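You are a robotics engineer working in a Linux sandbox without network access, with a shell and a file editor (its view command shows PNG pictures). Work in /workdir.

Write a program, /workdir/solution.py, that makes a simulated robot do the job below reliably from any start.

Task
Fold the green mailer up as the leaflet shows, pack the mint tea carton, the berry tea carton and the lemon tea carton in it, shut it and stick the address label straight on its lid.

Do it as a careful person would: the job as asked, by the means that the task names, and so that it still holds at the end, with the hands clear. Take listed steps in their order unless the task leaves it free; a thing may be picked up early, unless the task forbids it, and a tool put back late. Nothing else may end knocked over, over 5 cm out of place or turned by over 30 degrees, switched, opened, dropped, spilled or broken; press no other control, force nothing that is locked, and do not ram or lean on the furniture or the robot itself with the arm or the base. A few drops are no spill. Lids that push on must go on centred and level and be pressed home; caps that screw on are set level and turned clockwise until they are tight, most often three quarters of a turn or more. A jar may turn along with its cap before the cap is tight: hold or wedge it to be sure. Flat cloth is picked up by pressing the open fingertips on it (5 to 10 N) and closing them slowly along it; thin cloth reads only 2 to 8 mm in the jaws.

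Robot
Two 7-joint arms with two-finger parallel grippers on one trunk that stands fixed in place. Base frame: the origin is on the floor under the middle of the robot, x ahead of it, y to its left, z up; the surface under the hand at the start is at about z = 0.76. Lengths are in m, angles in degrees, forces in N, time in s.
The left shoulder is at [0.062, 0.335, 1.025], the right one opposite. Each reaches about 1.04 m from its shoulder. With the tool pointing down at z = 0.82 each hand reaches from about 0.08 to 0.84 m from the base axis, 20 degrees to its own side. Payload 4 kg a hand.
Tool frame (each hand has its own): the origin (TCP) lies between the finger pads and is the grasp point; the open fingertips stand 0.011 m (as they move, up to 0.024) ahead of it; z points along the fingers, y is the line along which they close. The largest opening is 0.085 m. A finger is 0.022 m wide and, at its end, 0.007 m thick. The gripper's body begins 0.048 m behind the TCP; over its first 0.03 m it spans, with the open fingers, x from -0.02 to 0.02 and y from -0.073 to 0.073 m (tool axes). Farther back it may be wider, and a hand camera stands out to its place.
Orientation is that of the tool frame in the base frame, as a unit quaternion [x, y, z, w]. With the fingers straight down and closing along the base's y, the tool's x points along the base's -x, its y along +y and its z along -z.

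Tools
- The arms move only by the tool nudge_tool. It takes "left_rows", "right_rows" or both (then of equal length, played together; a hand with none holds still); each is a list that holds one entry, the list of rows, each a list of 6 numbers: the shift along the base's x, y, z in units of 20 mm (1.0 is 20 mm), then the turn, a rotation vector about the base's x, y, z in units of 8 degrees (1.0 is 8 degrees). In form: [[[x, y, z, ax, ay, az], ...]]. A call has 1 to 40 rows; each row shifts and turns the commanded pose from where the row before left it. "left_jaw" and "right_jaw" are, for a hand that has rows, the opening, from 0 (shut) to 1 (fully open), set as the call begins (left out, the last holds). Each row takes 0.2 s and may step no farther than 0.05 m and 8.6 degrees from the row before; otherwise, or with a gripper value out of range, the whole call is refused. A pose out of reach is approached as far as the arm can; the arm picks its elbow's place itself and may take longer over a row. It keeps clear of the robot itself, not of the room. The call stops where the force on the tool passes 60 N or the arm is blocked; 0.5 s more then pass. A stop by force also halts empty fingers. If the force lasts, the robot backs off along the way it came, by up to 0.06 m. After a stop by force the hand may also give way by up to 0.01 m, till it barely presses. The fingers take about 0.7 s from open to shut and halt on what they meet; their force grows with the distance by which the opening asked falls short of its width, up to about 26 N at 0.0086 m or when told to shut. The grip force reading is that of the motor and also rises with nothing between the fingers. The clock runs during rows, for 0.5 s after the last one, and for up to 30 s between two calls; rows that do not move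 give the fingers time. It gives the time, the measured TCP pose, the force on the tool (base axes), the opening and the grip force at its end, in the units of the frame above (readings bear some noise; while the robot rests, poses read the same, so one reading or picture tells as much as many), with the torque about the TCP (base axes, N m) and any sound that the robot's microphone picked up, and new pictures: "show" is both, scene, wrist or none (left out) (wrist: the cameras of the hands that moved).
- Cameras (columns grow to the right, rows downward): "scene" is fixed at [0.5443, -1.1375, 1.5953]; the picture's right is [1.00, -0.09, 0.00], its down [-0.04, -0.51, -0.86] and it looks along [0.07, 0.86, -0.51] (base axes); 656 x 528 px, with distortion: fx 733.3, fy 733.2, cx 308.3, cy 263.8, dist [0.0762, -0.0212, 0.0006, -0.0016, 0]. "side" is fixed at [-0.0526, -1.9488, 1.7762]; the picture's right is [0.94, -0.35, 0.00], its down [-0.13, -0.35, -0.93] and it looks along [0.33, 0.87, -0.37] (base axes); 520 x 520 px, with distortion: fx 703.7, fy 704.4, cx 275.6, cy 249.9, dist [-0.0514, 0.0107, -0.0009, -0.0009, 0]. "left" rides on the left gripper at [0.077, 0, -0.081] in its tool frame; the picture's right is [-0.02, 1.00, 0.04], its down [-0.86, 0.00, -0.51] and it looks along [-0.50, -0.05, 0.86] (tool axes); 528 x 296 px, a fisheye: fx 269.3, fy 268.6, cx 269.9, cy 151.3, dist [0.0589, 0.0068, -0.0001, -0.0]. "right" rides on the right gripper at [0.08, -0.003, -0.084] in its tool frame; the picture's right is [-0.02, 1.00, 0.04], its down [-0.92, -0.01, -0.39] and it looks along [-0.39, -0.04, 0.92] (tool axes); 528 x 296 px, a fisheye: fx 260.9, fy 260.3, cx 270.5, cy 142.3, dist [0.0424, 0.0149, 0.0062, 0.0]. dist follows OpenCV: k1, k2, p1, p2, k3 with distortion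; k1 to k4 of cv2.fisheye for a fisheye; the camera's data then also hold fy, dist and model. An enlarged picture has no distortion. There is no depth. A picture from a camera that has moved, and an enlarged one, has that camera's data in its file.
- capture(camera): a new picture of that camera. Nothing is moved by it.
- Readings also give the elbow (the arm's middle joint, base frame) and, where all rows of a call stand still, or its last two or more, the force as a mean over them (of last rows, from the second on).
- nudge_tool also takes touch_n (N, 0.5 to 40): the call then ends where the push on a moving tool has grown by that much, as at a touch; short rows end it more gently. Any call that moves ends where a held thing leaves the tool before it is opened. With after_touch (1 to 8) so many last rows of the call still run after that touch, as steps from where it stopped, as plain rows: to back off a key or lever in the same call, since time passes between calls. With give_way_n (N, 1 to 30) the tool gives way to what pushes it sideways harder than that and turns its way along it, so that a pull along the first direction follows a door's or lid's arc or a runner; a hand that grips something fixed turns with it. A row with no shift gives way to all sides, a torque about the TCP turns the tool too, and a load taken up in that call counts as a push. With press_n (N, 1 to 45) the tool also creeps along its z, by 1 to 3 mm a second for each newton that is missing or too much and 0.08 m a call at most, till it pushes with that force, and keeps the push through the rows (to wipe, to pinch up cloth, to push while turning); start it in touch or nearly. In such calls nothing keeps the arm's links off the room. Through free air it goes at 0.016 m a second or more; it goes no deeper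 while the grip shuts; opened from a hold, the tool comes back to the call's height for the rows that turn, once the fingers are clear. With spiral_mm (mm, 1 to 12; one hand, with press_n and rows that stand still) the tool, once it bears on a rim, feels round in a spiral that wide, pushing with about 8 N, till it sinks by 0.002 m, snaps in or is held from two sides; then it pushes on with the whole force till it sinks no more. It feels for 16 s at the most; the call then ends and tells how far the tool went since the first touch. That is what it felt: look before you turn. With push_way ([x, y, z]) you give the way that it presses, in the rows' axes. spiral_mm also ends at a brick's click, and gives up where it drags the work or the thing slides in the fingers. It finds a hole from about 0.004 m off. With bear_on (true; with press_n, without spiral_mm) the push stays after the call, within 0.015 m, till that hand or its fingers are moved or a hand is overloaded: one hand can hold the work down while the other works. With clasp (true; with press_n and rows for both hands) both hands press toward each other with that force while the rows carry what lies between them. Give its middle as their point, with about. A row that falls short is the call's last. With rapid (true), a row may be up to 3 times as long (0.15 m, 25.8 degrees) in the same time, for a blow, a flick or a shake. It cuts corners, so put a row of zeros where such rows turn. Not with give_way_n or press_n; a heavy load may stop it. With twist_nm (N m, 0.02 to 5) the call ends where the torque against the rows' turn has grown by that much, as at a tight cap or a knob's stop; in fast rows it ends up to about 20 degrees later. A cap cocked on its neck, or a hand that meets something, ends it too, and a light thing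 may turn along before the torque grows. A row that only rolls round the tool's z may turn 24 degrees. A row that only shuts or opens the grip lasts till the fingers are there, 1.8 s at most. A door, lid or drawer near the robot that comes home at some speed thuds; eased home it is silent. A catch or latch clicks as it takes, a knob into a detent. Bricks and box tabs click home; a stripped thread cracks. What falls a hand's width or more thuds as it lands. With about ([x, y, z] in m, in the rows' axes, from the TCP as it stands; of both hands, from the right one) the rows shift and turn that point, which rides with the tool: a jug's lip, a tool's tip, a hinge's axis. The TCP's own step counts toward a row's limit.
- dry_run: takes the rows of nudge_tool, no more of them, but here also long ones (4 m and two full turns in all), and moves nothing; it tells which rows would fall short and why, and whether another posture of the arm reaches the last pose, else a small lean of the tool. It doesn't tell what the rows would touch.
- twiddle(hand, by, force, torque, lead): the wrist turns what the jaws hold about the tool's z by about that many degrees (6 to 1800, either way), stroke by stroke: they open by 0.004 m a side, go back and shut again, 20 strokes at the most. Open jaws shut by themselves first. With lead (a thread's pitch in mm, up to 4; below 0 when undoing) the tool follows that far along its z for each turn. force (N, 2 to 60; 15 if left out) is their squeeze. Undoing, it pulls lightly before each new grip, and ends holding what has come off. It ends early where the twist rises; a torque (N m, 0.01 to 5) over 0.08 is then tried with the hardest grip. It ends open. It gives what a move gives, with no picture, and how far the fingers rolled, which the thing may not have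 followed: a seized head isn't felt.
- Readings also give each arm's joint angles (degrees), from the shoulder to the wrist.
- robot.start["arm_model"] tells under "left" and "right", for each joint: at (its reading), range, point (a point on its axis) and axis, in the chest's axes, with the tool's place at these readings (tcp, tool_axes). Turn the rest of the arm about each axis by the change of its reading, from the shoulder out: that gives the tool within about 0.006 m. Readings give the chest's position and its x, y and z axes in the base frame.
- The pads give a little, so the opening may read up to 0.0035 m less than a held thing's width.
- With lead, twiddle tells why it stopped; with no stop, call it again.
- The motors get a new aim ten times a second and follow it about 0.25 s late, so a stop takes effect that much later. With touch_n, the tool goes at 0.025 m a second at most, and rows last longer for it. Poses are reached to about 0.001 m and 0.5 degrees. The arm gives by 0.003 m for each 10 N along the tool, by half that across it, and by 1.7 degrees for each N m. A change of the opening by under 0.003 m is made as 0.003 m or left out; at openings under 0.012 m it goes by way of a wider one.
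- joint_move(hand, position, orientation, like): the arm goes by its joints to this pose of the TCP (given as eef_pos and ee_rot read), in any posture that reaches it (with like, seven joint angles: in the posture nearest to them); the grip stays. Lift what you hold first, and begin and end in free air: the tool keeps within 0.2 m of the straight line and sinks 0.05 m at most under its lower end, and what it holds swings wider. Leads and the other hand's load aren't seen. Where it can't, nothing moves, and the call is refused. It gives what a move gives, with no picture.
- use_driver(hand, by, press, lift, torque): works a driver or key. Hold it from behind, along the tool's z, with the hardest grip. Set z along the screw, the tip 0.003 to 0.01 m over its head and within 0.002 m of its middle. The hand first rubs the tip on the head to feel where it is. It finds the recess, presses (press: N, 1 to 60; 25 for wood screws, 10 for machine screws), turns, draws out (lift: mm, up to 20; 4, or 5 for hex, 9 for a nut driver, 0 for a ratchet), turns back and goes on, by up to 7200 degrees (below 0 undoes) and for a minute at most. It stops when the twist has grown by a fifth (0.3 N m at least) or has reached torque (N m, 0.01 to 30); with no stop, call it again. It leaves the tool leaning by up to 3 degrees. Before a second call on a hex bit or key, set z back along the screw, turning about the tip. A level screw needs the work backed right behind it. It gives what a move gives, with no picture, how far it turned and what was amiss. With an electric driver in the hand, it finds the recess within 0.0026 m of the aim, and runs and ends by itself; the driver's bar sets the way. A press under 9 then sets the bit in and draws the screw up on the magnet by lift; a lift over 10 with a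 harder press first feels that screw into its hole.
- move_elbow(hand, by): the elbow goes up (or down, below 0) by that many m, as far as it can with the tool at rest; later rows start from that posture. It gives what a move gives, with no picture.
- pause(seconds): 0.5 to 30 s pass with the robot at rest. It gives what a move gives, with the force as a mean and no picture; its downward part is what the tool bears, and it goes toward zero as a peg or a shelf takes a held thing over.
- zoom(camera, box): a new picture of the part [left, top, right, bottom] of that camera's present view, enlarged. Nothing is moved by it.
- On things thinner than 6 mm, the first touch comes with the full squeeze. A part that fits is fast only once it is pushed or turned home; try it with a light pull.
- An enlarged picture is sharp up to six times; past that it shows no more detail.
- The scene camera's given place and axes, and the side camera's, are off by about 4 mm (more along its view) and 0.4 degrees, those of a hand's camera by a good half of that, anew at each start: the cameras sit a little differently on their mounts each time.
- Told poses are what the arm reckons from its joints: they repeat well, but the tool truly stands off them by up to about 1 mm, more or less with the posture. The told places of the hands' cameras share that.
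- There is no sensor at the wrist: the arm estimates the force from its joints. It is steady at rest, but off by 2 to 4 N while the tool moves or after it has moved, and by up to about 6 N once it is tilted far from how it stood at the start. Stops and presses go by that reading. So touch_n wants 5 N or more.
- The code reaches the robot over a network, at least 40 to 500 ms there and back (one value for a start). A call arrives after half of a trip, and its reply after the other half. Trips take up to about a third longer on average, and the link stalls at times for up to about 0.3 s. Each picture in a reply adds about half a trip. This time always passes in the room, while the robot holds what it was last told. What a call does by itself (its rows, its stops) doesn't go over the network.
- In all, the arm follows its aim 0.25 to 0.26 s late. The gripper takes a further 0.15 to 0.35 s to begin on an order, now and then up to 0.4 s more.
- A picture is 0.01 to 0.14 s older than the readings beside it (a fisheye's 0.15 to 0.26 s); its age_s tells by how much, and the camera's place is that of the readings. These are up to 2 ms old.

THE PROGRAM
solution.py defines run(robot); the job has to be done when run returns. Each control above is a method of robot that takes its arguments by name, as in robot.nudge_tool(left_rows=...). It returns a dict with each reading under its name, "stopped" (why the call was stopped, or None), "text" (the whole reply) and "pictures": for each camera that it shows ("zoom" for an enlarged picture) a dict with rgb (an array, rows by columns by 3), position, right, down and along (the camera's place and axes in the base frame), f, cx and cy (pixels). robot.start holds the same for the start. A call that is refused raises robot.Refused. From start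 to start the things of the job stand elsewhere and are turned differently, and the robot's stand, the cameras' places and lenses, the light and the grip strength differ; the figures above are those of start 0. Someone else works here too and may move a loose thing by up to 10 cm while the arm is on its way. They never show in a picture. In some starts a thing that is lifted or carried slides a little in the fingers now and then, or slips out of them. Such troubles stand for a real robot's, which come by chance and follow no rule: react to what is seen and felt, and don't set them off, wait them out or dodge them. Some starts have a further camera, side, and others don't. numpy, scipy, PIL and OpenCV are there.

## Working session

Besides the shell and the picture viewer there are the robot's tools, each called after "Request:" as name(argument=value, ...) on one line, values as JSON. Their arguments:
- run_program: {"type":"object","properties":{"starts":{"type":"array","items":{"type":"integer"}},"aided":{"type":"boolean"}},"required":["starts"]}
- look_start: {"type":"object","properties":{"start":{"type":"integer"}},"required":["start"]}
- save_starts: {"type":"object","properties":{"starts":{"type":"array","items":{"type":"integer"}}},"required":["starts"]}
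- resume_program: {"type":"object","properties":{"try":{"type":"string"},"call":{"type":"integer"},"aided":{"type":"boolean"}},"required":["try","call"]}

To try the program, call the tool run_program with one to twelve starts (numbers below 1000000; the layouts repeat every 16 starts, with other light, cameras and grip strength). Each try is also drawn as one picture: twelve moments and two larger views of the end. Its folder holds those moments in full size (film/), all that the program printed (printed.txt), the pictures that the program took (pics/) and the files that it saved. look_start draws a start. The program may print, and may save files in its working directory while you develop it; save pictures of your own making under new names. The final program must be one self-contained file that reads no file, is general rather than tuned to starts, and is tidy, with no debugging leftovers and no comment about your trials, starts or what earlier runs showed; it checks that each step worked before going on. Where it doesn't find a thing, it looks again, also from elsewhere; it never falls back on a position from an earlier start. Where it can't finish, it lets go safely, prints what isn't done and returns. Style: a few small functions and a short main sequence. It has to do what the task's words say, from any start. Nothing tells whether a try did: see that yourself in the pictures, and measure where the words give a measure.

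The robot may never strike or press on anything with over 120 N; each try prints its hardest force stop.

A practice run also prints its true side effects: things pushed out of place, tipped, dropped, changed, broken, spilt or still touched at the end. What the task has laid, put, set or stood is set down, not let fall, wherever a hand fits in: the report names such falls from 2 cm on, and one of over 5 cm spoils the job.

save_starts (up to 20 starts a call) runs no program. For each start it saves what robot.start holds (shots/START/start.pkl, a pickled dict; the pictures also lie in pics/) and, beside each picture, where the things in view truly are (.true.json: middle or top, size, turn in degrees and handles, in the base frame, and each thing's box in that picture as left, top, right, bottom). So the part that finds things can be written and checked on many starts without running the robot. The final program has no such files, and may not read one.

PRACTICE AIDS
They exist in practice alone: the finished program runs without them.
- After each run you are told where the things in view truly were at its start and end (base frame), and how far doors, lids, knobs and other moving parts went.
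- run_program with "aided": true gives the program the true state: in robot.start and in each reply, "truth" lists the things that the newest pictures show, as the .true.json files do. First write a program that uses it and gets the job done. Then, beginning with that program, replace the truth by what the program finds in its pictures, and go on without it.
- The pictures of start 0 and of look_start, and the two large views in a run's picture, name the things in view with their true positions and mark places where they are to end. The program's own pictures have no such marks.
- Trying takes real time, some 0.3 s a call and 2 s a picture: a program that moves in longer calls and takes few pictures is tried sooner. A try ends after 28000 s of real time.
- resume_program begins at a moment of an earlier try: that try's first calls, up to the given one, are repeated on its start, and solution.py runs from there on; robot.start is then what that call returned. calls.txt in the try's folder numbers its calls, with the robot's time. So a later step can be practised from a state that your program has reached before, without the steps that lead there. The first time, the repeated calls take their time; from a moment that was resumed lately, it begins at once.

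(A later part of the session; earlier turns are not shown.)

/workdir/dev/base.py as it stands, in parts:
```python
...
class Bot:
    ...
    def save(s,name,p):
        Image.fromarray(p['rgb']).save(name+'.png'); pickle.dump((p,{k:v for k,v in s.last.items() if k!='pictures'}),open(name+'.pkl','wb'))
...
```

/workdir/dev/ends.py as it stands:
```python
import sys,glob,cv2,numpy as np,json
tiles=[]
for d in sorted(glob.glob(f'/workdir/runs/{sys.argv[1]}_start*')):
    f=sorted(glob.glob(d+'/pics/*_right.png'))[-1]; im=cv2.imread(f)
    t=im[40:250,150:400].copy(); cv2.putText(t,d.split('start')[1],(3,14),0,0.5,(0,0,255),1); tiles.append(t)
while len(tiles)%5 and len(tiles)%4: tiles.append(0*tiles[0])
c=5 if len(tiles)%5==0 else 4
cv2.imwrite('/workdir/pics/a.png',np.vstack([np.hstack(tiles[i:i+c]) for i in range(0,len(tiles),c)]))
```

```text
truly, at the end (base frame, m): green mailer middle [0.577, 0.002, 0.762], turned -91.0 degrees; mint tea carton middle [0.586, 0.001, 0.772], turned -1.0 degrees; green mailer inside top [0.581, 0.002, 0.764], turned -91.0 degrees; berry tea carton middle [0.585, 0.002, 0.788], turned 179.0 degrees; lemon tea carton middle [0.585, 0.001, 0.803], turned -1.0 degrees; address label middle [0.576, -0.02, 0.83], turned -90.0 degrees; green mailer right wall top middle [0.575, -0.083, 0.831], turned to 83.3 degrees (shut 90.0, open 0.0); green mailer left wall top middle [0.578, 0.087, 0.831], turned to 82.5 degrees (shut 90.0, open 0.0); green mailer right lid wing middle [0.577, -0.076, 0.803], turned to 88.1 degrees (shut 90.0, open 0.0); green mailer left lid wing middle [0.58, 0.079, 0.803], turned to 89.1 degrees (shut 90.0, open 0.0); green mailer right outer wall middle [0.575, -0.087, 0.797], turned to 89.7 degrees (shut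 90.0, open 0.0); green mailer left outer wall middle [0.578, 0.09, 0.797], turned to 89.6 degrees (shut 90.0, open 0.0); green mailer right inner wall middle [0.575, -0.08, 0.798], turned to 97.0 degrees (shut 90.0, open 0.0); green mailer right front ear middle [0.545, -0.083, 0.795], turned to 89.5 degrees (shut 90.0, open 0.0); green mailer left front ear middle [0.548, 0.088, 0.795], turned to 89.5 degrees (shut 90.0, open 0.0); green mailer left inner wall middle [0.578, 0.083, 0.798], turned to 96.8 degrees (shut 90.0, open 0.0)
truly, parts that move: green mailer right inner wall turns from 90 (shut) to 0 (open) degrees: 0 at the start, 0 to 106.6 on the way, 97 at the end; green mailer right wall top turns from 90 (shut) to 0 (open) degrees: 0 at the start, 0 to 98 on the way, 83.3 at the end; green mailer right outer wall turns from 90 (shut) to 0 (open) degrees: -0 at the start, -0 to 90 on the way, 89.7 at the end; green mailer right back ear turns from 90 (shut) to 0 (open) degrees: 0 at the start, -6.1 to 152.7 on the way, 89.5 at the end; green mailer right front ear turns from 90 (shut) to 0 (open) degrees: -0 at the start, -14.2 to 151.9 on the way, 89.5 at the end; green mailer right lid wing turns from 90 (shut) to 0 (open) degrees: 0 at the start, -1.1 to 91.6 on the way, 88.1 at the end; green mailer back wall turns from 90 (shut) to 0 (open) degrees: -0 at the start, -0.5 to 137.8 on the way, 91.1 at the end; green mailer front wall turns from 90 (shut) to 0 (open) degrees: 0 at the start, 0 to 141.9 on the way, 89.3 at the end
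The mailer is folded, packed, shut and labelled.

start 50000: the program ran to its end; ended at 991 s after 416 calls; force stops 0; side effects: none; picture: runs/084_start50000/film.png
truly, at the start (base frame, m): green mailer middle [0.567, 0.086, 0.761], turned -100.0 degrees; mint tea carton middle [0.446, 0.412, 0.776], turned 104.0 degrees; green mailer inside top [0.571, 0.085, 0.763], turned -100.0 degrees; berry tea carton middle [0.515, 0.448, 0.776], turned 115.0 degrees; lemon tea carton middle [0.583, 0.468, 0.776], turned -70.0 degrees; address label middle [0.535, -0.247, 0.835], turned -115.0 degrees; green mailer right front ear middle [0.463, -0.007, 0.761], turned to -0.0 degrees (shut 90.0, open 0.0); tea carton board middle [0.519, 0.431, 0.764], turned -68.0 degrees; green mailer front wall middle [0.481, 0.101, 0.761], turned to 0.0 degrees (shut 90.0, open 0.0); green mailer right outer wall middle [0.546, -0.035, 0.761], turned to -0.0 degrees (shut 90.0, open 0.0); green mailer right wall top middle [0.539, -0.072, 0.761], turned to 0.0 degrees (shut 90.0, open 0.0); green mailer right inner wall middle [0.533, -0.108, 0.761], turned to 0.0 degrees (shut 90.0, open 0.0); green mailer left inner wall middle [0.601, 0.279, 0.761], turned to 0.0 degrees (shut 90.0, open 0.0); green mailer left front ear middle [0.501, 0.208, 0.761], turned to -0.0 degrees (shut 90.0, open 0.0); green mailer left wall top middle [0.595, 0.243, 0.761], turned to 0.0 degrees (shut 90.0, open 0.0); green mailer left outer wall middle [0.588, 0.206, 0.761], turned to -0.0 degrees (shut 90.0, open 0.0)
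truly, at the end (base frame, m): green mailer middle [0.574, 0.001, 0.761], turned -90.0 degrees; mint tea carton middle [0.583, 0.0, 0.771], turned 0.0 degrees; green mailer inside top [0.578, 0.001, 0.763], turned -90.0 degrees; berry tea carton middle [0.581, 0.0, 0.788], turned 0.0 degrees; lemon tea carton middle [0.579, 0.001, 0.805], turned 180.0 degrees; address label middle [0.575, -0.019, 0.829], turned -90.0 degrees; green mailer right wall top middle [0.573, -0.084, 0.83], turned to 85.2 degrees (shut 90.0, open 0.0); green mailer left wall top middle [0.574, 0.086, 0.83], turned to 84.2 degrees (shut 90.0, open 0.0); green mailer right lid wing middle [0.575, -0.077, 0.802], turned to 88.4 degrees (shut 90.0, open 0.0); green mailer right outer wall middle [0.573, -0.088, 0.796], turned to 89.6 degrees (shut 90.0, open 0.0); green mailer left lid wing middle [0.576, 0.078, 0.802], turned to 89.1 degrees (shut 90.0, open 0.0); green mailer right front ear middle [0.543, -0.084, 0.794], turned to 89.5 degrees (shut 90.0, open 0.0); green mailer left outer wall middle [0.574, 0.089, 0.796], turned to 89.6 degrees (shut 90.0, open 0.0); green mailer right inner wall middle [0.573, -0.081, 0.797], turned to 94.9 degrees (shut 90.0, open 0.0); green mailer left front ear middle [0.543, 0.086, 0.794], turned to 89.5 degrees (shut 90.0, open 0.0); green mailer left inner wall middle [0.574, 0.082, 0.797], turned to 95.1 degrees (shut 90.0, open 0.0)
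truly, parts that move: green mailer right front ear turns from 90 (shut) to 0 (open) degrees: -0 at the start, -13.9 to 151.1 on the way, 89.5 at the end; green mailer front wall turns from 90 (shut) to 0 (open) degrees: 0 at the start, 0 to 141.7 on the way, 89.3 at the end; green mailer right outer wall turns from 90 (shut) to 0 (open) degrees: -0 at the start, -0 to 89.7 on the way, 89.6 at the end; green mailer right wall top turns from 90 (shut) to 0 (open) degrees: 0 at the start, 0 to 98 on the way, 85.2 at the end; green mailer right inner wall turns from 90 (shut) to 0 (open) degrees: 0 at the start, 0 to 100.5 on the way, 94.9 at the end; green mailer left inner wall turns from 90 (shut) to 0 (open) degrees: 0 at the start, 0 to 103 on the way, 95.1 at the end; green mailer left front ear turns from 90 (shut) to 0 (open) degrees: -0 at the start, -13.9 to 151 on the way, 89.5 at the end; green mailer left wall top turns from 90 (shut) to 0 (open) degrees: 0 at the start, 0 to 93.7 on the way, 84.2 at the end
The mailer is folded, packed, shut and labelled.

start 50003: the program ran to its end; ended at 1078 s after 455 calls; force stops 0; side effects: none; picture: runs/084_start50003/film.png
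truly, at the start (base frame, m): green mailer middle [0.606, 0.152, 0.763], turned -126.0 degrees; mint tea carton middle [0.66, 0.441, 0.778], turned -76.0 degrees; green mailer inside top [0.609, 0.15, 0.765], turned -126.0 degrees; berry tea carton middle [0.504, 0.409, 0.778], turned -69.0 degrees; lemon tea carton middle [0.596, 0.42, 0.778], turned -79.0 degrees; address label middle [0.506, -0.268, 0.837], turned -110.0 degrees; green mailer right inner wall middle [0.492, -0.007, 0.763], turned to 0.0 degrees (shut 90.0, open 0.0); tea carton board middle [0.584, 0.421, 0.766], turned -82.0 degrees; green mailer right wall top middle [0.513, 0.022, 0.763], turned to 0.0 degrees (shut 90.0, open 0.0); green mailer right front ear middle [0.472, 0.114, 0.763], turned to -0.0 degrees (shut 90.0, open 0.0); green mailer right outer wall middle [0.535, 0.053, 0.763], turned to -0.0 degrees (shut 90.0, open 0.0); green mailer left front ear middle [0.599, 0.291, 0.763], turned to -0.0 degrees (shut 90.0, open 0.0); green mailer right back ear middle [0.613, 0.014, 0.763], turned to 0.0 degrees (shut 90.0, open 0.0); green mailer front wall middle [0.535, 0.204, 0.763], turned to 0.0 degrees (shut 90.0, open 0.0); water jug middle [0.77, 0.617, 0.867], turned 70.0 degrees; green mailer left wall top middle [0.699, 0.282, 0.763], turned to 0.0 degrees (shut 90.0, open 0.0)
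truly, at the end (base frame, m): green mailer middle [0.575, 0.003, 0.763], turned -90.0 degrees; mint tea carton middle [0.582, 0.004, 0.773], turned 180.0 degrees; green mailer inside top [0.579, 0.003, 0.765], turned -90.0 degrees; berry tea carton middle [0.581, 0.004, 0.79], turned -180.0 degrees; lemon tea carton middle [0.578, 0.004, 0.807], turned 0.0 degrees; address label middle [0.574, -0.018, 0.831], turned -90.0 degrees; green mailer right wall top middle [0.574, -0.082, 0.832], turned to 85.1 degrees (shut 90.0, open 0.0); green mailer left wall top middle [0.575, 0.088, 0.832], turned to 84.6 degrees (shut 90.0, open 0.0); green mailer right lid wing middle [0.576, -0.075, 0.804], turned to 88.1 degrees (shut 90.0, open 0.0); green mailer left lid wing middle [0.577, 0.08, 0.804], turned to 89.1 degrees (shut 90.0, open 0.0); green mailer right outer wall middle [0.574, -0.085, 0.798], turned to 89.7 degrees (shut 90.0, open 0.0); green mailer left outer wall middle [0.575, 0.092, 0.798], turned to 89.6 degrees (shut 90.0, open 0.0); green mailer right inner wall middle [0.574, -0.079, 0.799], turned to 95.3 degrees (shut 90.0, open 0.0); green mailer right front ear middle [0.544, -0.082, 0.796], turned to 89.5 degrees (shut 90.0, open 0.0); green mailer left front ear middle [0.545, 0.088, 0.796], turned to 89.5 degrees (shut 90.0, open 0.0); green mailer left inner wall middle [0.575, 0.084, 0.799], turned to 94.8 degrees (shut 90.0, open 0.0)
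truly, parts that move: green mailer right inner wall turns from 90 (shut) to 0 (open) degrees: 0 at the start, 0 to 105.6 on the way, 95.3 at the end; green mailer right wall top turns from 90 (shut) to 0 (open) degrees: 0 at the start, 0 to 98 on the way, 85.1 at the end; green mailer right front ear turns from 90 (shut) to 0 (open) degrees: -0 at the start, -16.9 to 150 on the way, 89.5 at the end; green mailer right outer wall turns from 90 (shut) to 0 (open) degrees: -0 at the start, -0 to 89.9 on the way, 89.7 at the end; green mailer left front ear turns from 90 (shut) to 0 (open) degrees: -0 at the start, -16.9 to 151.4 on the way, 89.5 at the end; green mailer right back ear turns from 90 (shut) to 0 (open) degrees: 0 at the start, -6 to 153.3 on the way, 89.5 at the end; green mailer front wall turns from 90 (shut) to 0 (open) degrees: 0 at the start, 0 to 142.6 on the way, 89.3 at the end; green mailer left wall top turns from 90 (shut) to 0 (open) degrees: 0 at the start, 0 to 95.3 on the way, 84.6 at the end
The mailer is folded, packed, shut and labelled.

start 50010: the program ran to its end; ended at 964 s after 410 calls; force stops 0; side effects: none; picture: runs/084_start50010/film.png
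truly, at the start (base frame, m): green mailer middle [0.587, 0.014, 0.768], turned -81.0 degrees; mint tea carton middle [0.671, 0.247, 0.783], turned 115.0 degrees; green mailer inside top [0.591, 0.014, 0.77], turned -81.0 degrees; berry tea carton middle [0.798, 0.324, 0.783], turned 140.0 degrees; lemon tea carton middle [0.727, 0.303, 0.783], turned 131.0 degrees; address label middle [0.564, -0.339, 0.842], turned -125.0 degrees; green mailer right front ear middle [0.519, -0.108, 0.768], turned to -0.0 degrees (shut 90.0, open 0.0); green mailer right outer wall middle [0.607, -0.107, 0.768], turned to -0.0 degrees (shut 90.0, open 0.0); green mailer right wall top middle [0.613, -0.144, 0.768], turned to 0.0 degrees (shut 90.0, open 0.0); green mailer right inner wall middle [0.619, -0.18, 0.768], turned to 0.0 degrees (shut 90.0, open 0.0); green mailer front wall middle [0.5, -0.001, 0.768], turned to 0.0 degrees (shut 90.0, open 0.0); green mailer right back ear middle [0.69, -0.079, 0.768], turned to 0.0 degrees (shut 90.0, open 0.0); green mailer back wall middle [0.674, 0.028, 0.768], turned to -0.0 degrees (shut 90.0, open 0.0); green mailer left inner wall middle [0.554, 0.208, 0.768], turned to 0.0 degrees (shut 90.0, open 0.0); green mailer left front ear middle [0.484, 0.107, 0.768], turned to -0.0 degrees (shut 90.0, open 0.0); green mailer left wall top middle [0.561, 0.171, 0.768], turned to 0.0 degrees (shut 90.0, open 0.0)
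truly, at the end (base frame, m): green mailer middle [0.575, 0.002, 0.768], turned -90.0 degrees; mint tea carton middle [0.582, -0.001, 0.778], turned 0.0 degrees; green mailer inside top [0.579, 0.001, 0.77], turned -90.0 degrees; berry tea carton middle [0.582, -0.001, 0.794], turned 0.0 degrees; lemon tea carton middle [0.576, 0.0, 0.811], turned 0.0 degrees; address label middle [0.575, -0.017, 0.836], turned -91.0 degrees; green mailer right wall top middle [0.575, -0.084, 0.837], turned to 83.5 degrees (shut 90.0, open 0.0); green mailer left wall top middle [0.576, 0.087, 0.837], turned to 81.9 degrees (shut 90.0, open 0.0); green mailer right lid wing middle [0.577, -0.076, 0.809], turned to 88.1 degrees (shut 90.0, open 0.0); green mailer right outer wall middle [0.575, -0.087, 0.802], turned to 89.7 degrees (shut 90.0, open 0.0); green mailer left lid wing middle [0.578, 0.079, 0.809], turned to 89.1 degrees (shut 90.0, open 0.0); green mailer right inner wall middle [0.575, -0.08, 0.804], turned to 96.8 degrees (shut 90.0, open 0.0); green mailer left outer wall middle [0.576, 0.09, 0.802], turned to 89.6 degrees (shut 90.0, open 0.0); green mailer right front ear middle [0.544, -0.083, 0.801], turned to 89.5 degrees (shut 90.0, open 0.0); green mailer left front ear middle [0.546, 0.087, 0.801], turned to 89.5 degrees (shut 90.0, open 0.0); green mailer left inner wall middle [0.576, 0.083, 0.804], turned to 97.4 degrees (shut 90.0, open 0.0)
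truly, parts that move: green mailer right front ear turns from 90 (shut) to 0 (open) degrees: -0 at the start, -15 to 150.2 on the way, 89.5 at the end; green mailer right outer wall turns from 90 (shut) to 0 (open) degrees: -0 at the start, -0 to 90 on the way, 89.7 at the end; green mailer right wall top turns from 90 (shut) to 0 (open) degrees: 0 at the start, 0 to 98 on the way, 83.5 at the end; green mailer right inner wall turns from 90 (shut) to 0 (open) degrees: 0 at the start, 0 to 108.4 on the way, 96.8 at the end; green mailer front wall turns from 90 (shut) to 0 (open) degrees: 0 at the start, 0 to 142.2 on the way, 89.3 at the end; green mailer right back ear turns from 90 (shut) to 0 (open) degrees: 0 at the start, -7.9 to 153 on the way, 89.5 at the end; green mailer back wall turns from 90 (shut) to 0 (open) degrees: -0 at the start, -0.3 to 139.1 on the way, 91 at the end; green mailer left inner wall turns from 90 (shut) to 0 (open) degrees: 0 at the start, 0 to 109.9 on the way, 97.4 at the end
The mailer is folded, packed, shut and labelled.

start 50012: the program ran to its end; ended at 1057 s after 414 calls; force stops 0; side effects: none; picture: runs/084_start50012/film.png
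truly, at the start (base frame, m): green mailer middle [0.532, 0.079, 0.766], turned -49.0 degrees; mint tea carton middle [0.399, 0.383, 0.78], turned 102.0 degrees; green mailer inside top [0.535, 0.082, 0.767], turned -49.0 degrees; berry tea carton middle [0.469, 0.389, 0.78], turned -82.0 degrees; lemon tea carton middle [0.561, 0.438, 0.78], turned 117.0 degrees; address label middle [0.487, -0.322, 0.84], turned -101.0 degrees; tea carton board middle [0.486, 0.413, 0.768], turned -64.0 degrees; green mailer front wall middle [0.465, 0.022, 0.766], turned to 0.0 degrees (shut 90.0, open 0.0); water jug middle [0.662, 0.636, 0.869], turned 110.0 degrees; green mailer left front ear middle [0.395, 0.105, 0.766], turned to -0.0 degrees (shut 90.0, open 0.0); green mailer right front ear middle [0.537, -0.06, 0.766], turned to -0.0 degrees (shut 90.0, open 0.0); green mailer left inner wall middle [0.404, 0.228, 0.766], turned to 0.0 degrees (shut 90.0, open 0.0); green mailer left lid wing middle [0.598, 0.27, 0.766], turned to 0.0 degrees (shut 90.0, open 0.0); green mailer left back ear middle [0.527, 0.218, 0.766], turned to 0.0 degrees (shut 90.0, open 0.0); green mailer left wall top middle [0.428, 0.201, 0.766], turned to 0.0 degrees (shut 90.0, open 0.0); green mailer left outer wall middle [0.452, 0.172, 0.766], turned to -0.0 degrees (shut 90.0, open 0.0)
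truly, at the end (base frame, m): green mailer middle [0.576, 0.003, 0.766], turned -91.0 degrees; mint tea carton middle [0.584, 0.001, 0.775], turned 0.0 degrees; green mailer inside top [0.58, 0.003, 0.767], turned -91.0 degrees; berry tea carton middle [0.583, 0.002, 0.791], turned 180.0 degrees; lemon tea carton middle [0.58, 0.001, 0.806], turned 0.0 degrees; address label middle [0.575, -0.016, 0.833], turned -91.0 degrees; green mailer right wall top middle [0.575, -0.082, 0.834], turned to 86.0 degrees (shut 90.0, open 0.0); green mailer left wall top middle [0.577, 0.088, 0.834], turned to 84.9 degrees (shut 90.0, open 0.0); green mailer right lid wing middle [0.576, -0.075, 0.806], turned to 88.5 degrees (shut 90.0, open 0.0); green mailer right outer wall middle [0.575, -0.085, 0.8], turned to 89.6 degrees (shut 90.0, open 0.0); green mailer left lid wing middle [0.578, 0.08, 0.806], turned to 89.1 degrees (shut 90.0, open 0.0); green mailer left outer wall middle [0.577, 0.092, 0.8], turned to 89.6 degrees (shut 90.0, open 0.0); green mailer right inner wall middle [0.575, -0.079, 0.801], turned to 94.0 degrees (shut 90.0, open 0.0); green mailer right front ear middle [0.544, -0.082, 0.799], turned to 89.5 degrees (shut 90.0, open 0.0); green mailer left front ear middle [0.546, 0.089, 0.799], turned to 89.5 degrees (shut 90.0, open 0.0); green mailer left inner wall middle [0.576, 0.085, 0.801], turned to 94.5 degrees (shut 90.0, open 0.0)
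truly, parts that move: green mailer front wall turns from 90 (shut) to 0 (open) degrees: 0 at the start, 0 to 143.2 on the way, 89.3 at the end; green mailer left front ear turns from 90 (shut) to 0 (open) degrees: -0 at the start, -18.5 to 151 on the way, 89.5 at the end; green mailer right front ear turns from 90 (shut) to 0 (open) degrees: -0 at the start, -18.5 to 151 on the way, 89.5 at the end; green mailer left inner wall turns from 90 (shut) to 0 (open) degrees: 0 at the start, 0 to 109.4 on the way, 94.5 at the end; green mailer left lid wing turns from 90 (shut) to 0 (open) degrees: 0 at the start, -0.9 to 91.8 on the way, 89.1 at the end; green mailer left back ear turns from 90 (shut) to 0 (open) degrees: 0 at the start, -0.8 to 152.7 on the way, 89.5 at the end; green mailer left wall top turns from 90 (shut) to 0 (open) degrees: 0 at the start, 0 to 97.1 on the way, 84.9 at the end; green mailer left outer wall turns from 90 (shut) to 0 (open) degrees: -0 at the start, -0 to 90.4 on the way, 89.6 at the end
The mailer is folded, packed, shut and labelled.
```

```bash
cd /workdir && md5sum solution.py sol084.py && python3 dev/ends.py 084 && ls runs | grep '^084' && cat runs/084_start50014/printed.txt && cat runs/084_start50003/printed.txt
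```

```text
c0f20ed5dcee06162289254500dfeb4b  solution.py
c0f20ed5dcee06162289254500dfeb4b  sol084.py
084_start50000
084_start50002
084_start50003
084_start50005
084_start50006
084_start50008
084_start50010
084_start50012
084_start50014
084_start50015
The mailer is folded, packed, shut and labelled.
The mailer is folded, packed, shut and labelled.
```

View /workdir/pics/a.png

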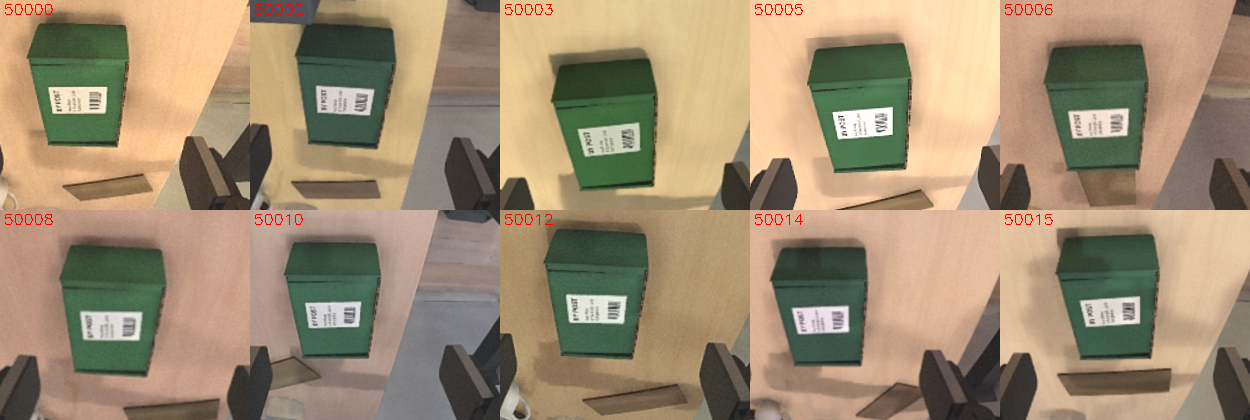

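View /workdir/runs/084_start50014/film.png

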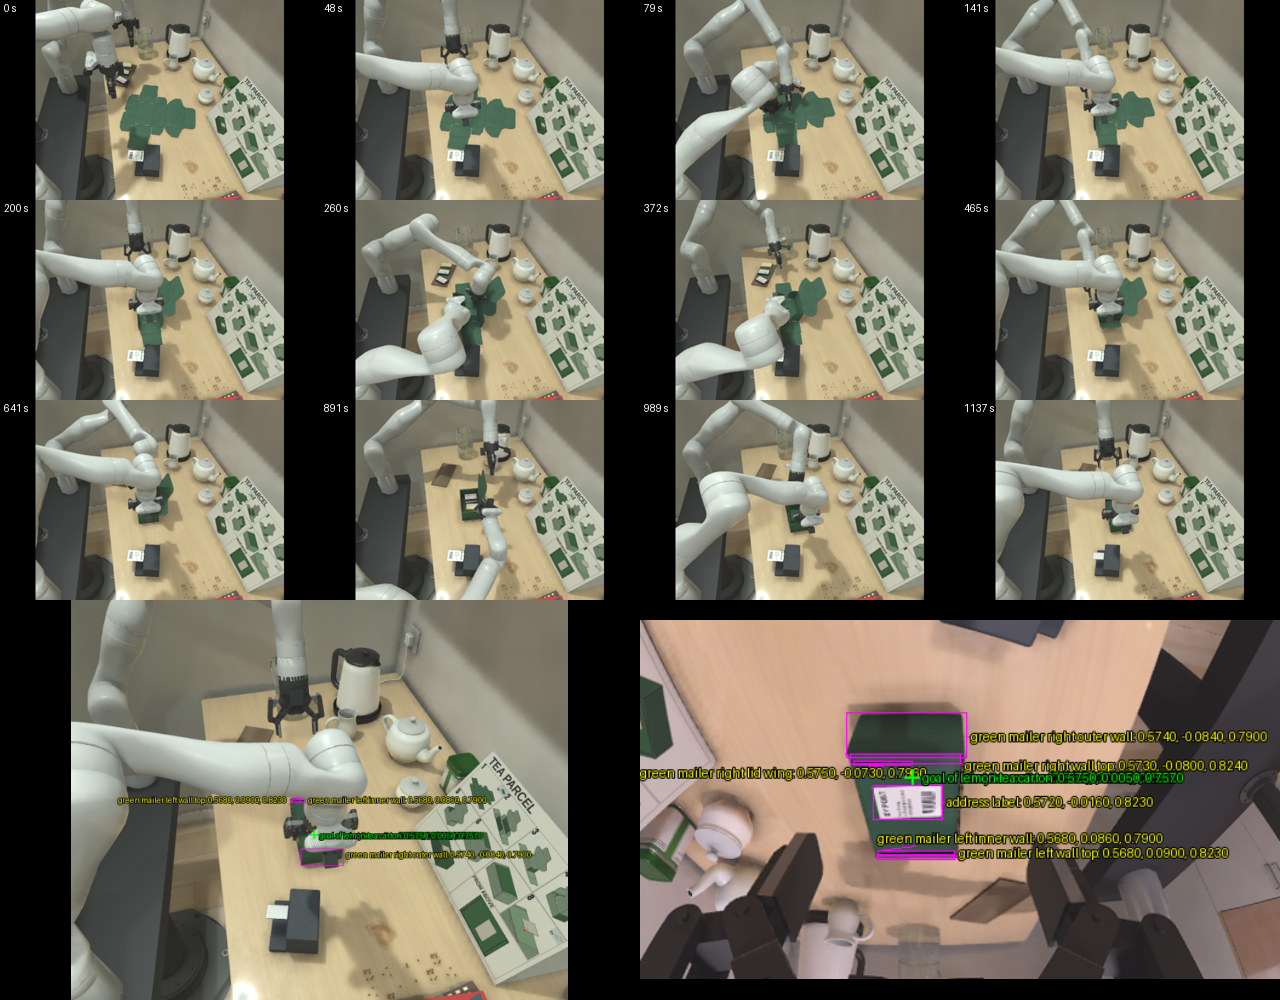

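```bash
cd /workdir && ls runs/084_start50014 runs/084_start50014/film; ls runs/084_start50014/pics | wc -l; head -c 1500 runs/084_start50014/calls.txt; wc -l runs/084_*/calls.txt
```

```text
runs/084_start50014:
calls.txt
film
film.png
pics
printed.txt
solution.py

runs/084_start50014/film:
00_0s.png
01_48s.png
02_79s.png
03_141s.png
04_200s.png
05_260s.png
06_372s.png
07_465s.png
08_641s.png
09_891s.png
10_989s.png
11_1137s.png
148
1 8.6 s nudge_tool
2 9.7 s nudge_tool
3 11.5 s joint_move
4 13.6 s joint_move
5 14.7 s pause
6 15.0 s capture
7 15.2 s capture
8 21.1 s nudge_tool
9 23.8 s joint_move
10 26.6 s joint_move
11 27.7 s pause
12 27.8 s capture
13 28.0 s capture
14 37.0 s nudge_tool
15 40.5 s nudge_tool
16 47.5 s nudge_tool
17 48.6 s pause
18 48.8 s capture
19 49.0 s capture
20 53.4 s nudge_tool
21 56.0 s nudge_tool
22 57.1 s nudge_tool
23 60.7 s nudge_tool
24 61.9 s pause
25 62.0 s capture
26 62.2 s capture
27 68.2 s nudge_tool
28 69.3 s nudge_tool
29 71.5 s nudge_tool
30 79.5 s nudge_tool
31 83.5 s nudge_tool
32 86.2 s nudge_tool
33 89.4 s nudge_tool
34 98.0 s nudge_tool
35 99.1 s nudge_tool
36 100.4 s nudge_tool
37 103.1 s nudge_tool
38 108.1 s nudge_tool
39 111.5 s nudge_tool
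40 120.2 s pause
41 122.8 s nudge_tool
42 123.9 s nudge_tool
43 124.7 s nudge_tool
44 132.1 s nudge_tool
45 133.2 s pause
46 133.4 s capture
47 133.6 s capture
48 141.0 s nudge_tool
49 143.9 s nudge_tool
50 145.5 s nudge_tool
51 146.4 s nudge_tool
52 148.8 s nudge_tool
53 153.9 s nudge_tool
54 157.5 s nudge_tool
55 159.7 s nudge_tool
56 168.2 s nudge_tool
57 171.7 s nudge_tool
58 180.3 s pause
59 183.8 s nudge_tool
60 185.2 s nudge_tool
61 186.9 s nudge_tool
62 188.3 s nudge_tool
63 190.1 s nudge_tool
64 191.2 s nudge_tool
65 197.6 s nudge_tool
66 199.0 s joint_move
67 200.1 s pause
68 200.3 s capture
69 200.5 s capture
70 208.0 s nudge_tool
71 210.8 s nudge_tool
72 212.5 s nudge_tool
73 213.5 s nudge_tool
74 217.2 s nudge  416 runs/084_start50000/calls.txt
  415 runs/084_start50002/calls.txt
  455 runs/084_start50003/calls.txt
  420 runs/084_start50005/calls.txt
  429 runs/084_start50006/calls.txt
  413 runs/084_start50008/calls.txt
  410 runs/084_start50010/calls.txt
  414 runs/084_start50012/calls.txt
  488 runs/084_start50014/calls.txt
  418 runs/084_start50015/calls.txt
 4278 total
```

```bash
cd /workdir && ls runs/084_start50014/pics | grep png | tr '\n' ' '; echo; sed -n 195,380p runs/084_start50014/calls.txt | awk '{printf "%s:%s:%s ", $1,$2,substr($4,1,3)}'; echo; grep -n "^def " solution.py | tr '\n' ' '
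```

```text
000_left.png 000_right.png 000_scene.png 000_side.png 008_left.png 009_right.png 016_left.png 017_right.png 024_left.png 025_right.png 033_left.png 034_right.png 061_left.png 062_right.png 089_left.png 091_right.png 122_left.png 123_right.png 153_left.png 154_right.png 174_left.png 175_right.png 194_left.png 195_right.png 230_left.png 231_right.png 256_left.png 257_right.png 261_left.png 262_right.png 265_left.png 269_left.png 276_right.png 287_left.png 290_left.png 293_left.png 300_right.png 311_left.png 314_left.png 317_left.png 325_right.png 332_left.png 335_left.png 338_left.png 341_left.png 353_left.png 356_left.png 359_left.png 362_left.png 374_left.png 377_left.png 380_left.png 387_right.png 397_left.png 403_left.png 404_right.png 436_left.png 437_right.png 448_left.png 449_right.png 454_left.png 455_right.png 468_left.png 469_right.png 473_right.png 477_right.png 480_right.png 484_right.png 491_left.png 495_left.png 536_left.png 537_right.png 539_left.png 540_right.png 
195:546.3:nud 196:547.8:nud 197:553.6:nud 198:557.4:nud 199:559.2:nud 200:564.1:nud 201:565.7:nud 202:567.6:nud 203:568.8:nud 204:570.6:nud 205:571.9:nud 206:574.1:nud 207:576.1:nud 208:577.5:nud 209:579.3:nud 210:580.2:nud 211:581.6:nud 212:582.8:nud 213:587.6:nud 214:589.7:joi 215:590.8:pau 216:590.9:cap 217:591.1:cap 218:594.0:nud 219:594.8:joi 220:596.0:pau 221:596.1:cap 222:596.3:cap 223:602.4:nud 224:603.5:pau 225:603.6:cap 226:608.1:nud 227:609.3:pau 228:609.4:cap 229:611.6:nud 230:615.2:nud 231:616.0:nud 232:617.8:nud 233:619.4:nud 234:620.5:pau 235:620.7:cap 236:626.7:nud 237:630.1:nud 238:633.9:nud 239:635.0:nud 240:637.7:nud 241:638.9:nud 242:640.9:nud 243:643.5:nud 244:644.7:pau 245:644.8:cap 246:649.9:nud 247:651.0:pau 248:651.1:cap 249:654.8:nud 250:655.9:pau 251:656.1:cap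 252:658.5:nud 253:662.1:nud 254:662.9:nud 255:664.2:nud 256:665.6:nud 257:666.7:pau 258:666.9:cap 259:672.8:nud 260:676.4:nud 261:679.5:nud 262:680.6:nud 263:683.0:nud 264:684.2:nud 265:685.6:nud 266:688.3:nud 267:689.4:pau 268:689.5:cap 269:694.7:nud 270:695.8:pau 271:695.9:cap 272:700.4:nud 273:701.5:pau 274:701.6:cap 275:704.1:nud 276:707.5:nud 277:708.3:nud 278:710.4:nud 279:711.8:nud 280:713.0:pau 281:713.1:cap 282:719.1:nud 283:721.5:nud 284:722.5:nud 285:723.9:nud 286:728.4:nud 287:729.5:pau 288:729.6:cap 289:732.5:nud 290:733.7:pau 291:733.8:cap 292:738.3:nud 293:739.5:pau 294:739.6:cap 295:742.5:nud 296:743.6:pau 297:743.7:cap 298:746.2:nud 299:748.1:nud 300:749.0:nud 301:754.6:nud 302:757.7:nud 303:761.2:nud 304:765.4:nud 305:766.6:nud 306:771.6:nud 307:772.8:pau 308:772.9:cap 309:775.8:nud 310:776.9:pau 311:777.1:cap 312:781.6:nud 313:782.7:pau 314:782.9:cap 315:788.9:nud 316:790.1:pau 317:790.2:cap 318:792.7:nud 319:794.3:nud 320:795.6:nud 321:797.1:nud 322:799.5:nud 323:803.8:nud 324:806.2:nud 325:807.4:nud 326:812.5:nud 327:813.6:pau 328:813.8:cap 329:816.7:nud 330:817.8:pau 331:817.9:cap 332:822.4:nud 333:823.6:pau 334:823.7:cap 335:826.3:nud 336:830.7:nud 337:831.6:nud 338:833.4:nud 339:834.9:nud 340:836.0:pau 341:836.1:cap 342:842.5:nud 343:845.1:nud 344:846.1:nud 345:851.0:nud 346:852.2:nud 347:853.4:nud 348:856.1:nud 349:857.2:pau 350:857.4:cap 351:866.2:nud 352:867.5:nud 353:869.1:joi 354:870.1:joi 355:871.2:pau 356:871.4:cap 357:871.6:cap 358:878.2:nud 359:882.9:nud 360:884.5:nud 361:886.7:nud 362:891.0:nud 363:894.4:nud 364:901.1:pau 365:904.1:nud 366:909.0:nud 367:911.4:nud 368:913.0:nud 369:914.5:nud 370:915.3:nud 371:918.3:nud 372:920.8:nud 373:922.2:nud 374:923.6:mov 375:925.3:mov 376:930.5:nud 377:935.8:nud 378:939.2:nud 379:940.4:nud 380:941.8:nud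 
21:def sin(degrees): 25:def cos(degrees): 29:def bearing(vector): 33:def wrap(degrees, near=0, period=360): 37:def unit(vector): 41:def shift(*offset): 47:def turn(axis, degrees, about=(0, 0, 0)): 53:def apply(pose, points): 57:def apart(pose, other): 61:def tool(place, along=-Z, camera=-Y, point=(0, 0, TIP)): 70:def fingertip(opening): 75:def leaning(toward, degrees): 80:def steps(first, last, size): 93:def lean_and_heading(pose, near): 101:def row(first, last): 106:def advance(pose, step): 112:def shoulder(hand): 116:def wrist_reach(hand, pose): 120:def within_reach(hand, pose): 252:def mirrored(half): 256:def blank(): 284:def panel_poses(angles): 293:def channels(rgb): 297:def green(rgb): 302:def dark(rgb): 307:def unprinted(image): 311:def white(rgb): 316:def whitest(tint): 324:def tinted(hue, leeway, saturation): 331:def framed(colour): 346:def richest(*weights): 397:def sample(image, pixels, outside=np.nan): 401:def level_grid(middle, reach, cell): 408:def paint(outlines, shape): 415:def beads(corners, spacing=6): 425:def mailer_faces(pose, angles=None): 429:def search(views, colour, faces, guess, turns, reach, cell=4): 446:def sharpen(view, places, normals): 456:def match_edges(view, colour, faces, reach): 479:def refine(views, colour, faces, start, spread, reaches=(14, 8, 4, 3)): 500:def placed(x, y, z, yaw): 504:def place_of(pose): 508:def find_blank(views, cameras): 525:def block_faces(pose, length, width, height): 533:def find_block(views, colour, size, guess, reach, slack): 541:def clearance_map(views, pose): 599:def both(paths, **options): 603:def go(hand, path, **options): 608:def travel(hand, pose, height=130, **options): 612:def local(hand): 616:def rise(hand, distance=60, **options): 620:def press(hand, force, bear_on=True): 629:def pinch(hand, thickness=3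): 635:def take(hand, grip, opening=45, way=((0, 0, -60),), thickness=3): 645:def let_go(*hands): 658:def look_from(poses): 669:def lookout(hand, ahead=-20): 673:def find_mailer(*shapes): 682:def persist(step, *arguments, tries=3): 692:def fold(step, hand, shape, tries=4): 709:def surveys(): 718:def survey_blank(): 728:def feel_table(hand, place): 737:def choose_home(): 745:def way_home(): 753:def slide_blank(path): 764:def square_blank(): 779:def hold_down(hand): 786:def lift_front_edge(hand): 801:def push_front_wall(hand): 814:def fold_front_wall(hand): 822:def front_grip(hand, angle=88, lean=40): 827:def take_front(hand, *path): 835:def lid_grip(hand, wall=90, lid=-35, rise=12): 843:def take_lid(hand, wall, lid): 850:def rolled(hand, angle, reach=232): 855:def both_grips(hand, roll, sag, wall, lid, front): 860:def bend_back(hand, *states, **options): 865:def fold_back_wall(hand): 889:def ear_grip(hand, wall, angle): 895:def fold_ears(hand): 911:def side_finger(hand, u, z, lean, opening=0): 916:def side_sweep(hand, first=36): 921:def raise_side(hand): 938:def wall_grip(hand): 942:def hold_square(hand): 953:def seat_tabs(hand): 967:def roll_in(hand): 981:def lock_tabs(hand, clicks): 993:def fold_mailer(): 1009:def lid_part(name, lid=-8, angle=0): 1013:def fold_tuck(hand): 1025:def wing_grip(hand, lid, angle, lean=20): 1029:def swing_wings(states, stride=8): 1034:def tuck_in_wings(hand, lid): 1049:def leave_wing(hand): 1054:def pin_box(hand): 1063:def on_lid(hand, lid, v, lean): 1069:def astride(hand, lid, tuck): 1075:def lift_lid(hand): 1085:def shut_lid(hand): 1109:def shut_mailer(): 1117:def over_carton(carton, height): 1123:def spot_carton(name, views, guess, reach): 1132:def stack_top(layer): 1136:def aside(carton): 1141:def inside(carton): 1145:def find_carton(name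, layer): 1160:def slide_carton(carton, *offsets): 1169:def make_room(carton): 1177:def pick_carton(name, layer): 1196:def set_carton(name, layer): 1216:def stacked(name, layer): 1225:def pack_carton(name, layer): 1234:def pack_cartons(): 1243:def spot_label(views, guess, reach): 1249:def find_label(): 1264:def label_grip(slant, tilt=0): 1270:def pick_label(): 1286:def fingers_on_label(u, v, height): 1290:def label_slip(views, pose): 1297:def lay_label(slant): 1314:def stick_label(): 1328:def withdraw(): 1338:def run(robot): 
```

```bash
cd /workdir && sed -n 1115,1242p solution.py && python3 - <<'E'
from PIL import Image, ImageDraw
n="276_right 300_right 317_left 325_right 332_left 335_left 338_left 341_left 353_left 356_left 359_left 362_left 374_left 377_left 380_left 387_right 397_left 403_left".split()
W,H=528,296
im=Image.new('RGB',(W*3,H*6))
for i,k in enumerate(n):
    p=Image.open(f'runs/084_start50014/pics/{k}.png').convert('RGB').resize((W,H))
    ImageDraw.Draw(p).text((4,4),k,fill=(255,0,0))
    im.paste(p,((i%3)*W,(i//3)*H))
im.save('pics/b.png')
E
```

```text
# Packing

def over_carton(carton, height):
    """The left hand with its fingertips `height` above a carton's top, closing across its width."""
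    heading = wrap(place_of(carton)[3], bearing(carton[:3, 3] - shoulder(LEFT)) - 72, 180)
    return within_reach(LEFT, tool(carton[:3, 3] + height * Z, -Z, np.array([cos(heading), sin(heading), 0]), (0, 0, fingertip(55))))


def spot_carton(name, views, guess, reach):
    """The pose and width of a carton, found by the panel on its top or, if it has turned over, by its colour."""
    for colour, shape, needed, ratio in ((CARTONS[name], CARTON_PANEL, 0.5, 0.68), (UNDERSIDES[name], CARTON, 0.62, 0.63)):
        pose, size, agreement = find_block(views, colour, shape, guess, reach, (2, 3))
        if agreement > needed:
            return pose, size[0] * ratio
    return None, None


def stack_top(layer):
    return box.pose @ shift(0, 8, 20 + 17 * layer)


def aside(carton):
    """How far a carton lies to the right of the mailer's middle."""
    return apply(np.linalg.inv(box.pose), carton[:3, 3])[0]


def inside(carton):
    return np.linalg.norm((carton - box.pose)[:2, 3]) < 75


def find_carton(name, layer):
    """Searches the table and the mailer for a carton and ends with the left hand right above it."""
    for x, y, yaw in ((540, 330, -90), (540, 200, -90), (520, 85, 0), (520, 0, 0), (660, 400, -90), (420, 400, -90)):
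        guess = placed(x, y + box.pose[1, 3], box.table + 25, yaw)
        for height, reach in ((200, 270 if yaw else 132), (100, 132), (100, 132), (100, 132)):
            arms.travel({LEFT: over_carton(guess, height)}, box.table + (260 if height > 100 else 150), jaw=85)
            pose, width = spot_carton(name, arms.look(LEFT), guess, reach)
            if pose is None:
                break
            if height == 100 and apart(pose, guess) < 20:
                return pose, width
            guess = placed(*pose[:2, 3], stack_top(layer)[2, 3] if inside(pose) else box.table + 24, place_of(pose)[3])
    raise Unfinished(f"the {name} tea carton was not found")


def slide_carton(carton, *offsets):
    """Draws a carton by its top through these level offsets."""
    arms.move(LEFT, [shift(14 * unit(offsets[0])) @ over_carton(carton, height) for height in [60] * 5 + [20]], jaw=0)
    arms.exits[LEFT] = None, [(0, 0, -90)]
    rise(LEFT, -60, stride=1.5, touch_n=6)
    arms.move(LEFT, [shift(offset - Z) @ arms.pose(LEFT) for offset in (0, *offsets)], stride=4)
    let_go(LEFT)


def make_room(carton):
    """Slides a carton away from the mailer's side wall, or else to and fro between its neighbours."""
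    if abs(aside(carton)) < 165:
        slide_carton(carton, (175 * np.sign(aside(carton)) - aside(carton)) * box.pose[:3, 0])
    else:
        slide_carton(carton, *np.outer((18, -18, 0), carton[:3, 1]))


def pick_carton(name, layer):
    """Grips a carton; one that has slipped into the mailer is drawn toward the middle instead."""
    let_go(LEFT)
    carton, width = find_carton(name, layer)
    if inside(carton):
        limit = (25 if layer else 60) * (X + Y)
        return slide_carton(carton, np.clip((stack_top(layer) - carton)[:3, 3], -limit, limit))
    arms.move(LEFT, [over_carton(carton, 40)] * 4 + [over_carton(carton, 8)], jaw=width + 8)
    arms.exits[LEFT] = width + 8, [(0, 0, -90)]
    arms.move(LEFT, [over_carton(carton, -26)], stride=2, touch_n=6)
    depth = (over_carton(carton, 0) - arms.pose(LEFT))[2, 3]
    rise(LEFT, np.clip(depth - 13, 1, 3))
    arms.grip(LEFT, width - 6)
    if not arms.holding[LEFT]:
        if depth < 10:
            make_room(carton)
        raise Unfinished(f"the fingers missed the {name} tea carton")


def set_carton(name, layer):
    """Carries a carton over the side wall and lowers it until it rests on the stack."""
    above = tool((0, 4, 112), point=(0, 0, 0))
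    rise(LEFT, 30, stride=8)
    box.locate(arms.look(RIGHT))
    if local(LEFT)[0, 3] < -200:
        travel(LEFT, shift(-235, 0, -57) @ above, height=55, stride=20)
        go(LEFT, [shift(-170, 0, 0) @ above, above], stride=20)
    else:
        travel(LEFT, above, height=112, stride=20)
    for v in (-10, 10, 0):
        if not rise(LEFT, 17 * layer - 76, stride=5, touch_n=6):
            go(LEFT, [shift(0, 4, 0) @ local(LEFT)], stride=2)
            rise(LEFT, -50, stride=1.5, touch_n=5)
        if local(LEFT)[2, 3] < 78:
            return let_go(LEFT)
        go(LEFT, [above, shift(0, v, 0) @ above], stride=10)
    raise Unfinished(f"the {name} tea carton caught on the mailer's rim")


def stacked(name, layer):
    for u, z in ((0, 138), (-30, 120), (30, 170)):
        travel(LEFT, tool((u, 0, z)), height=140)
        carton, _ = spot_carton(name, arms.look(LEFT), stack_top(layer), 45)
        if carton is not None:
            return apart(carton, stack_top(layer)) < 34
    return False


def pack_carton(name, layer):
    if not arms.holding[LEFT]:
        persist(pick_carton, name, layer)
    if arms.holding[LEFT]:
        set_carton(name, layer)
    if not stacked(name, layer):
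        raise Unfinished(f"the {name} tea carton does not lie in its place")


def pack_cartons():
    find_mailer()
    for layer, name in enumerate(CARTONS):
        persist(pack_carton, name, layer)
    find_mailer()


# Labelling
```

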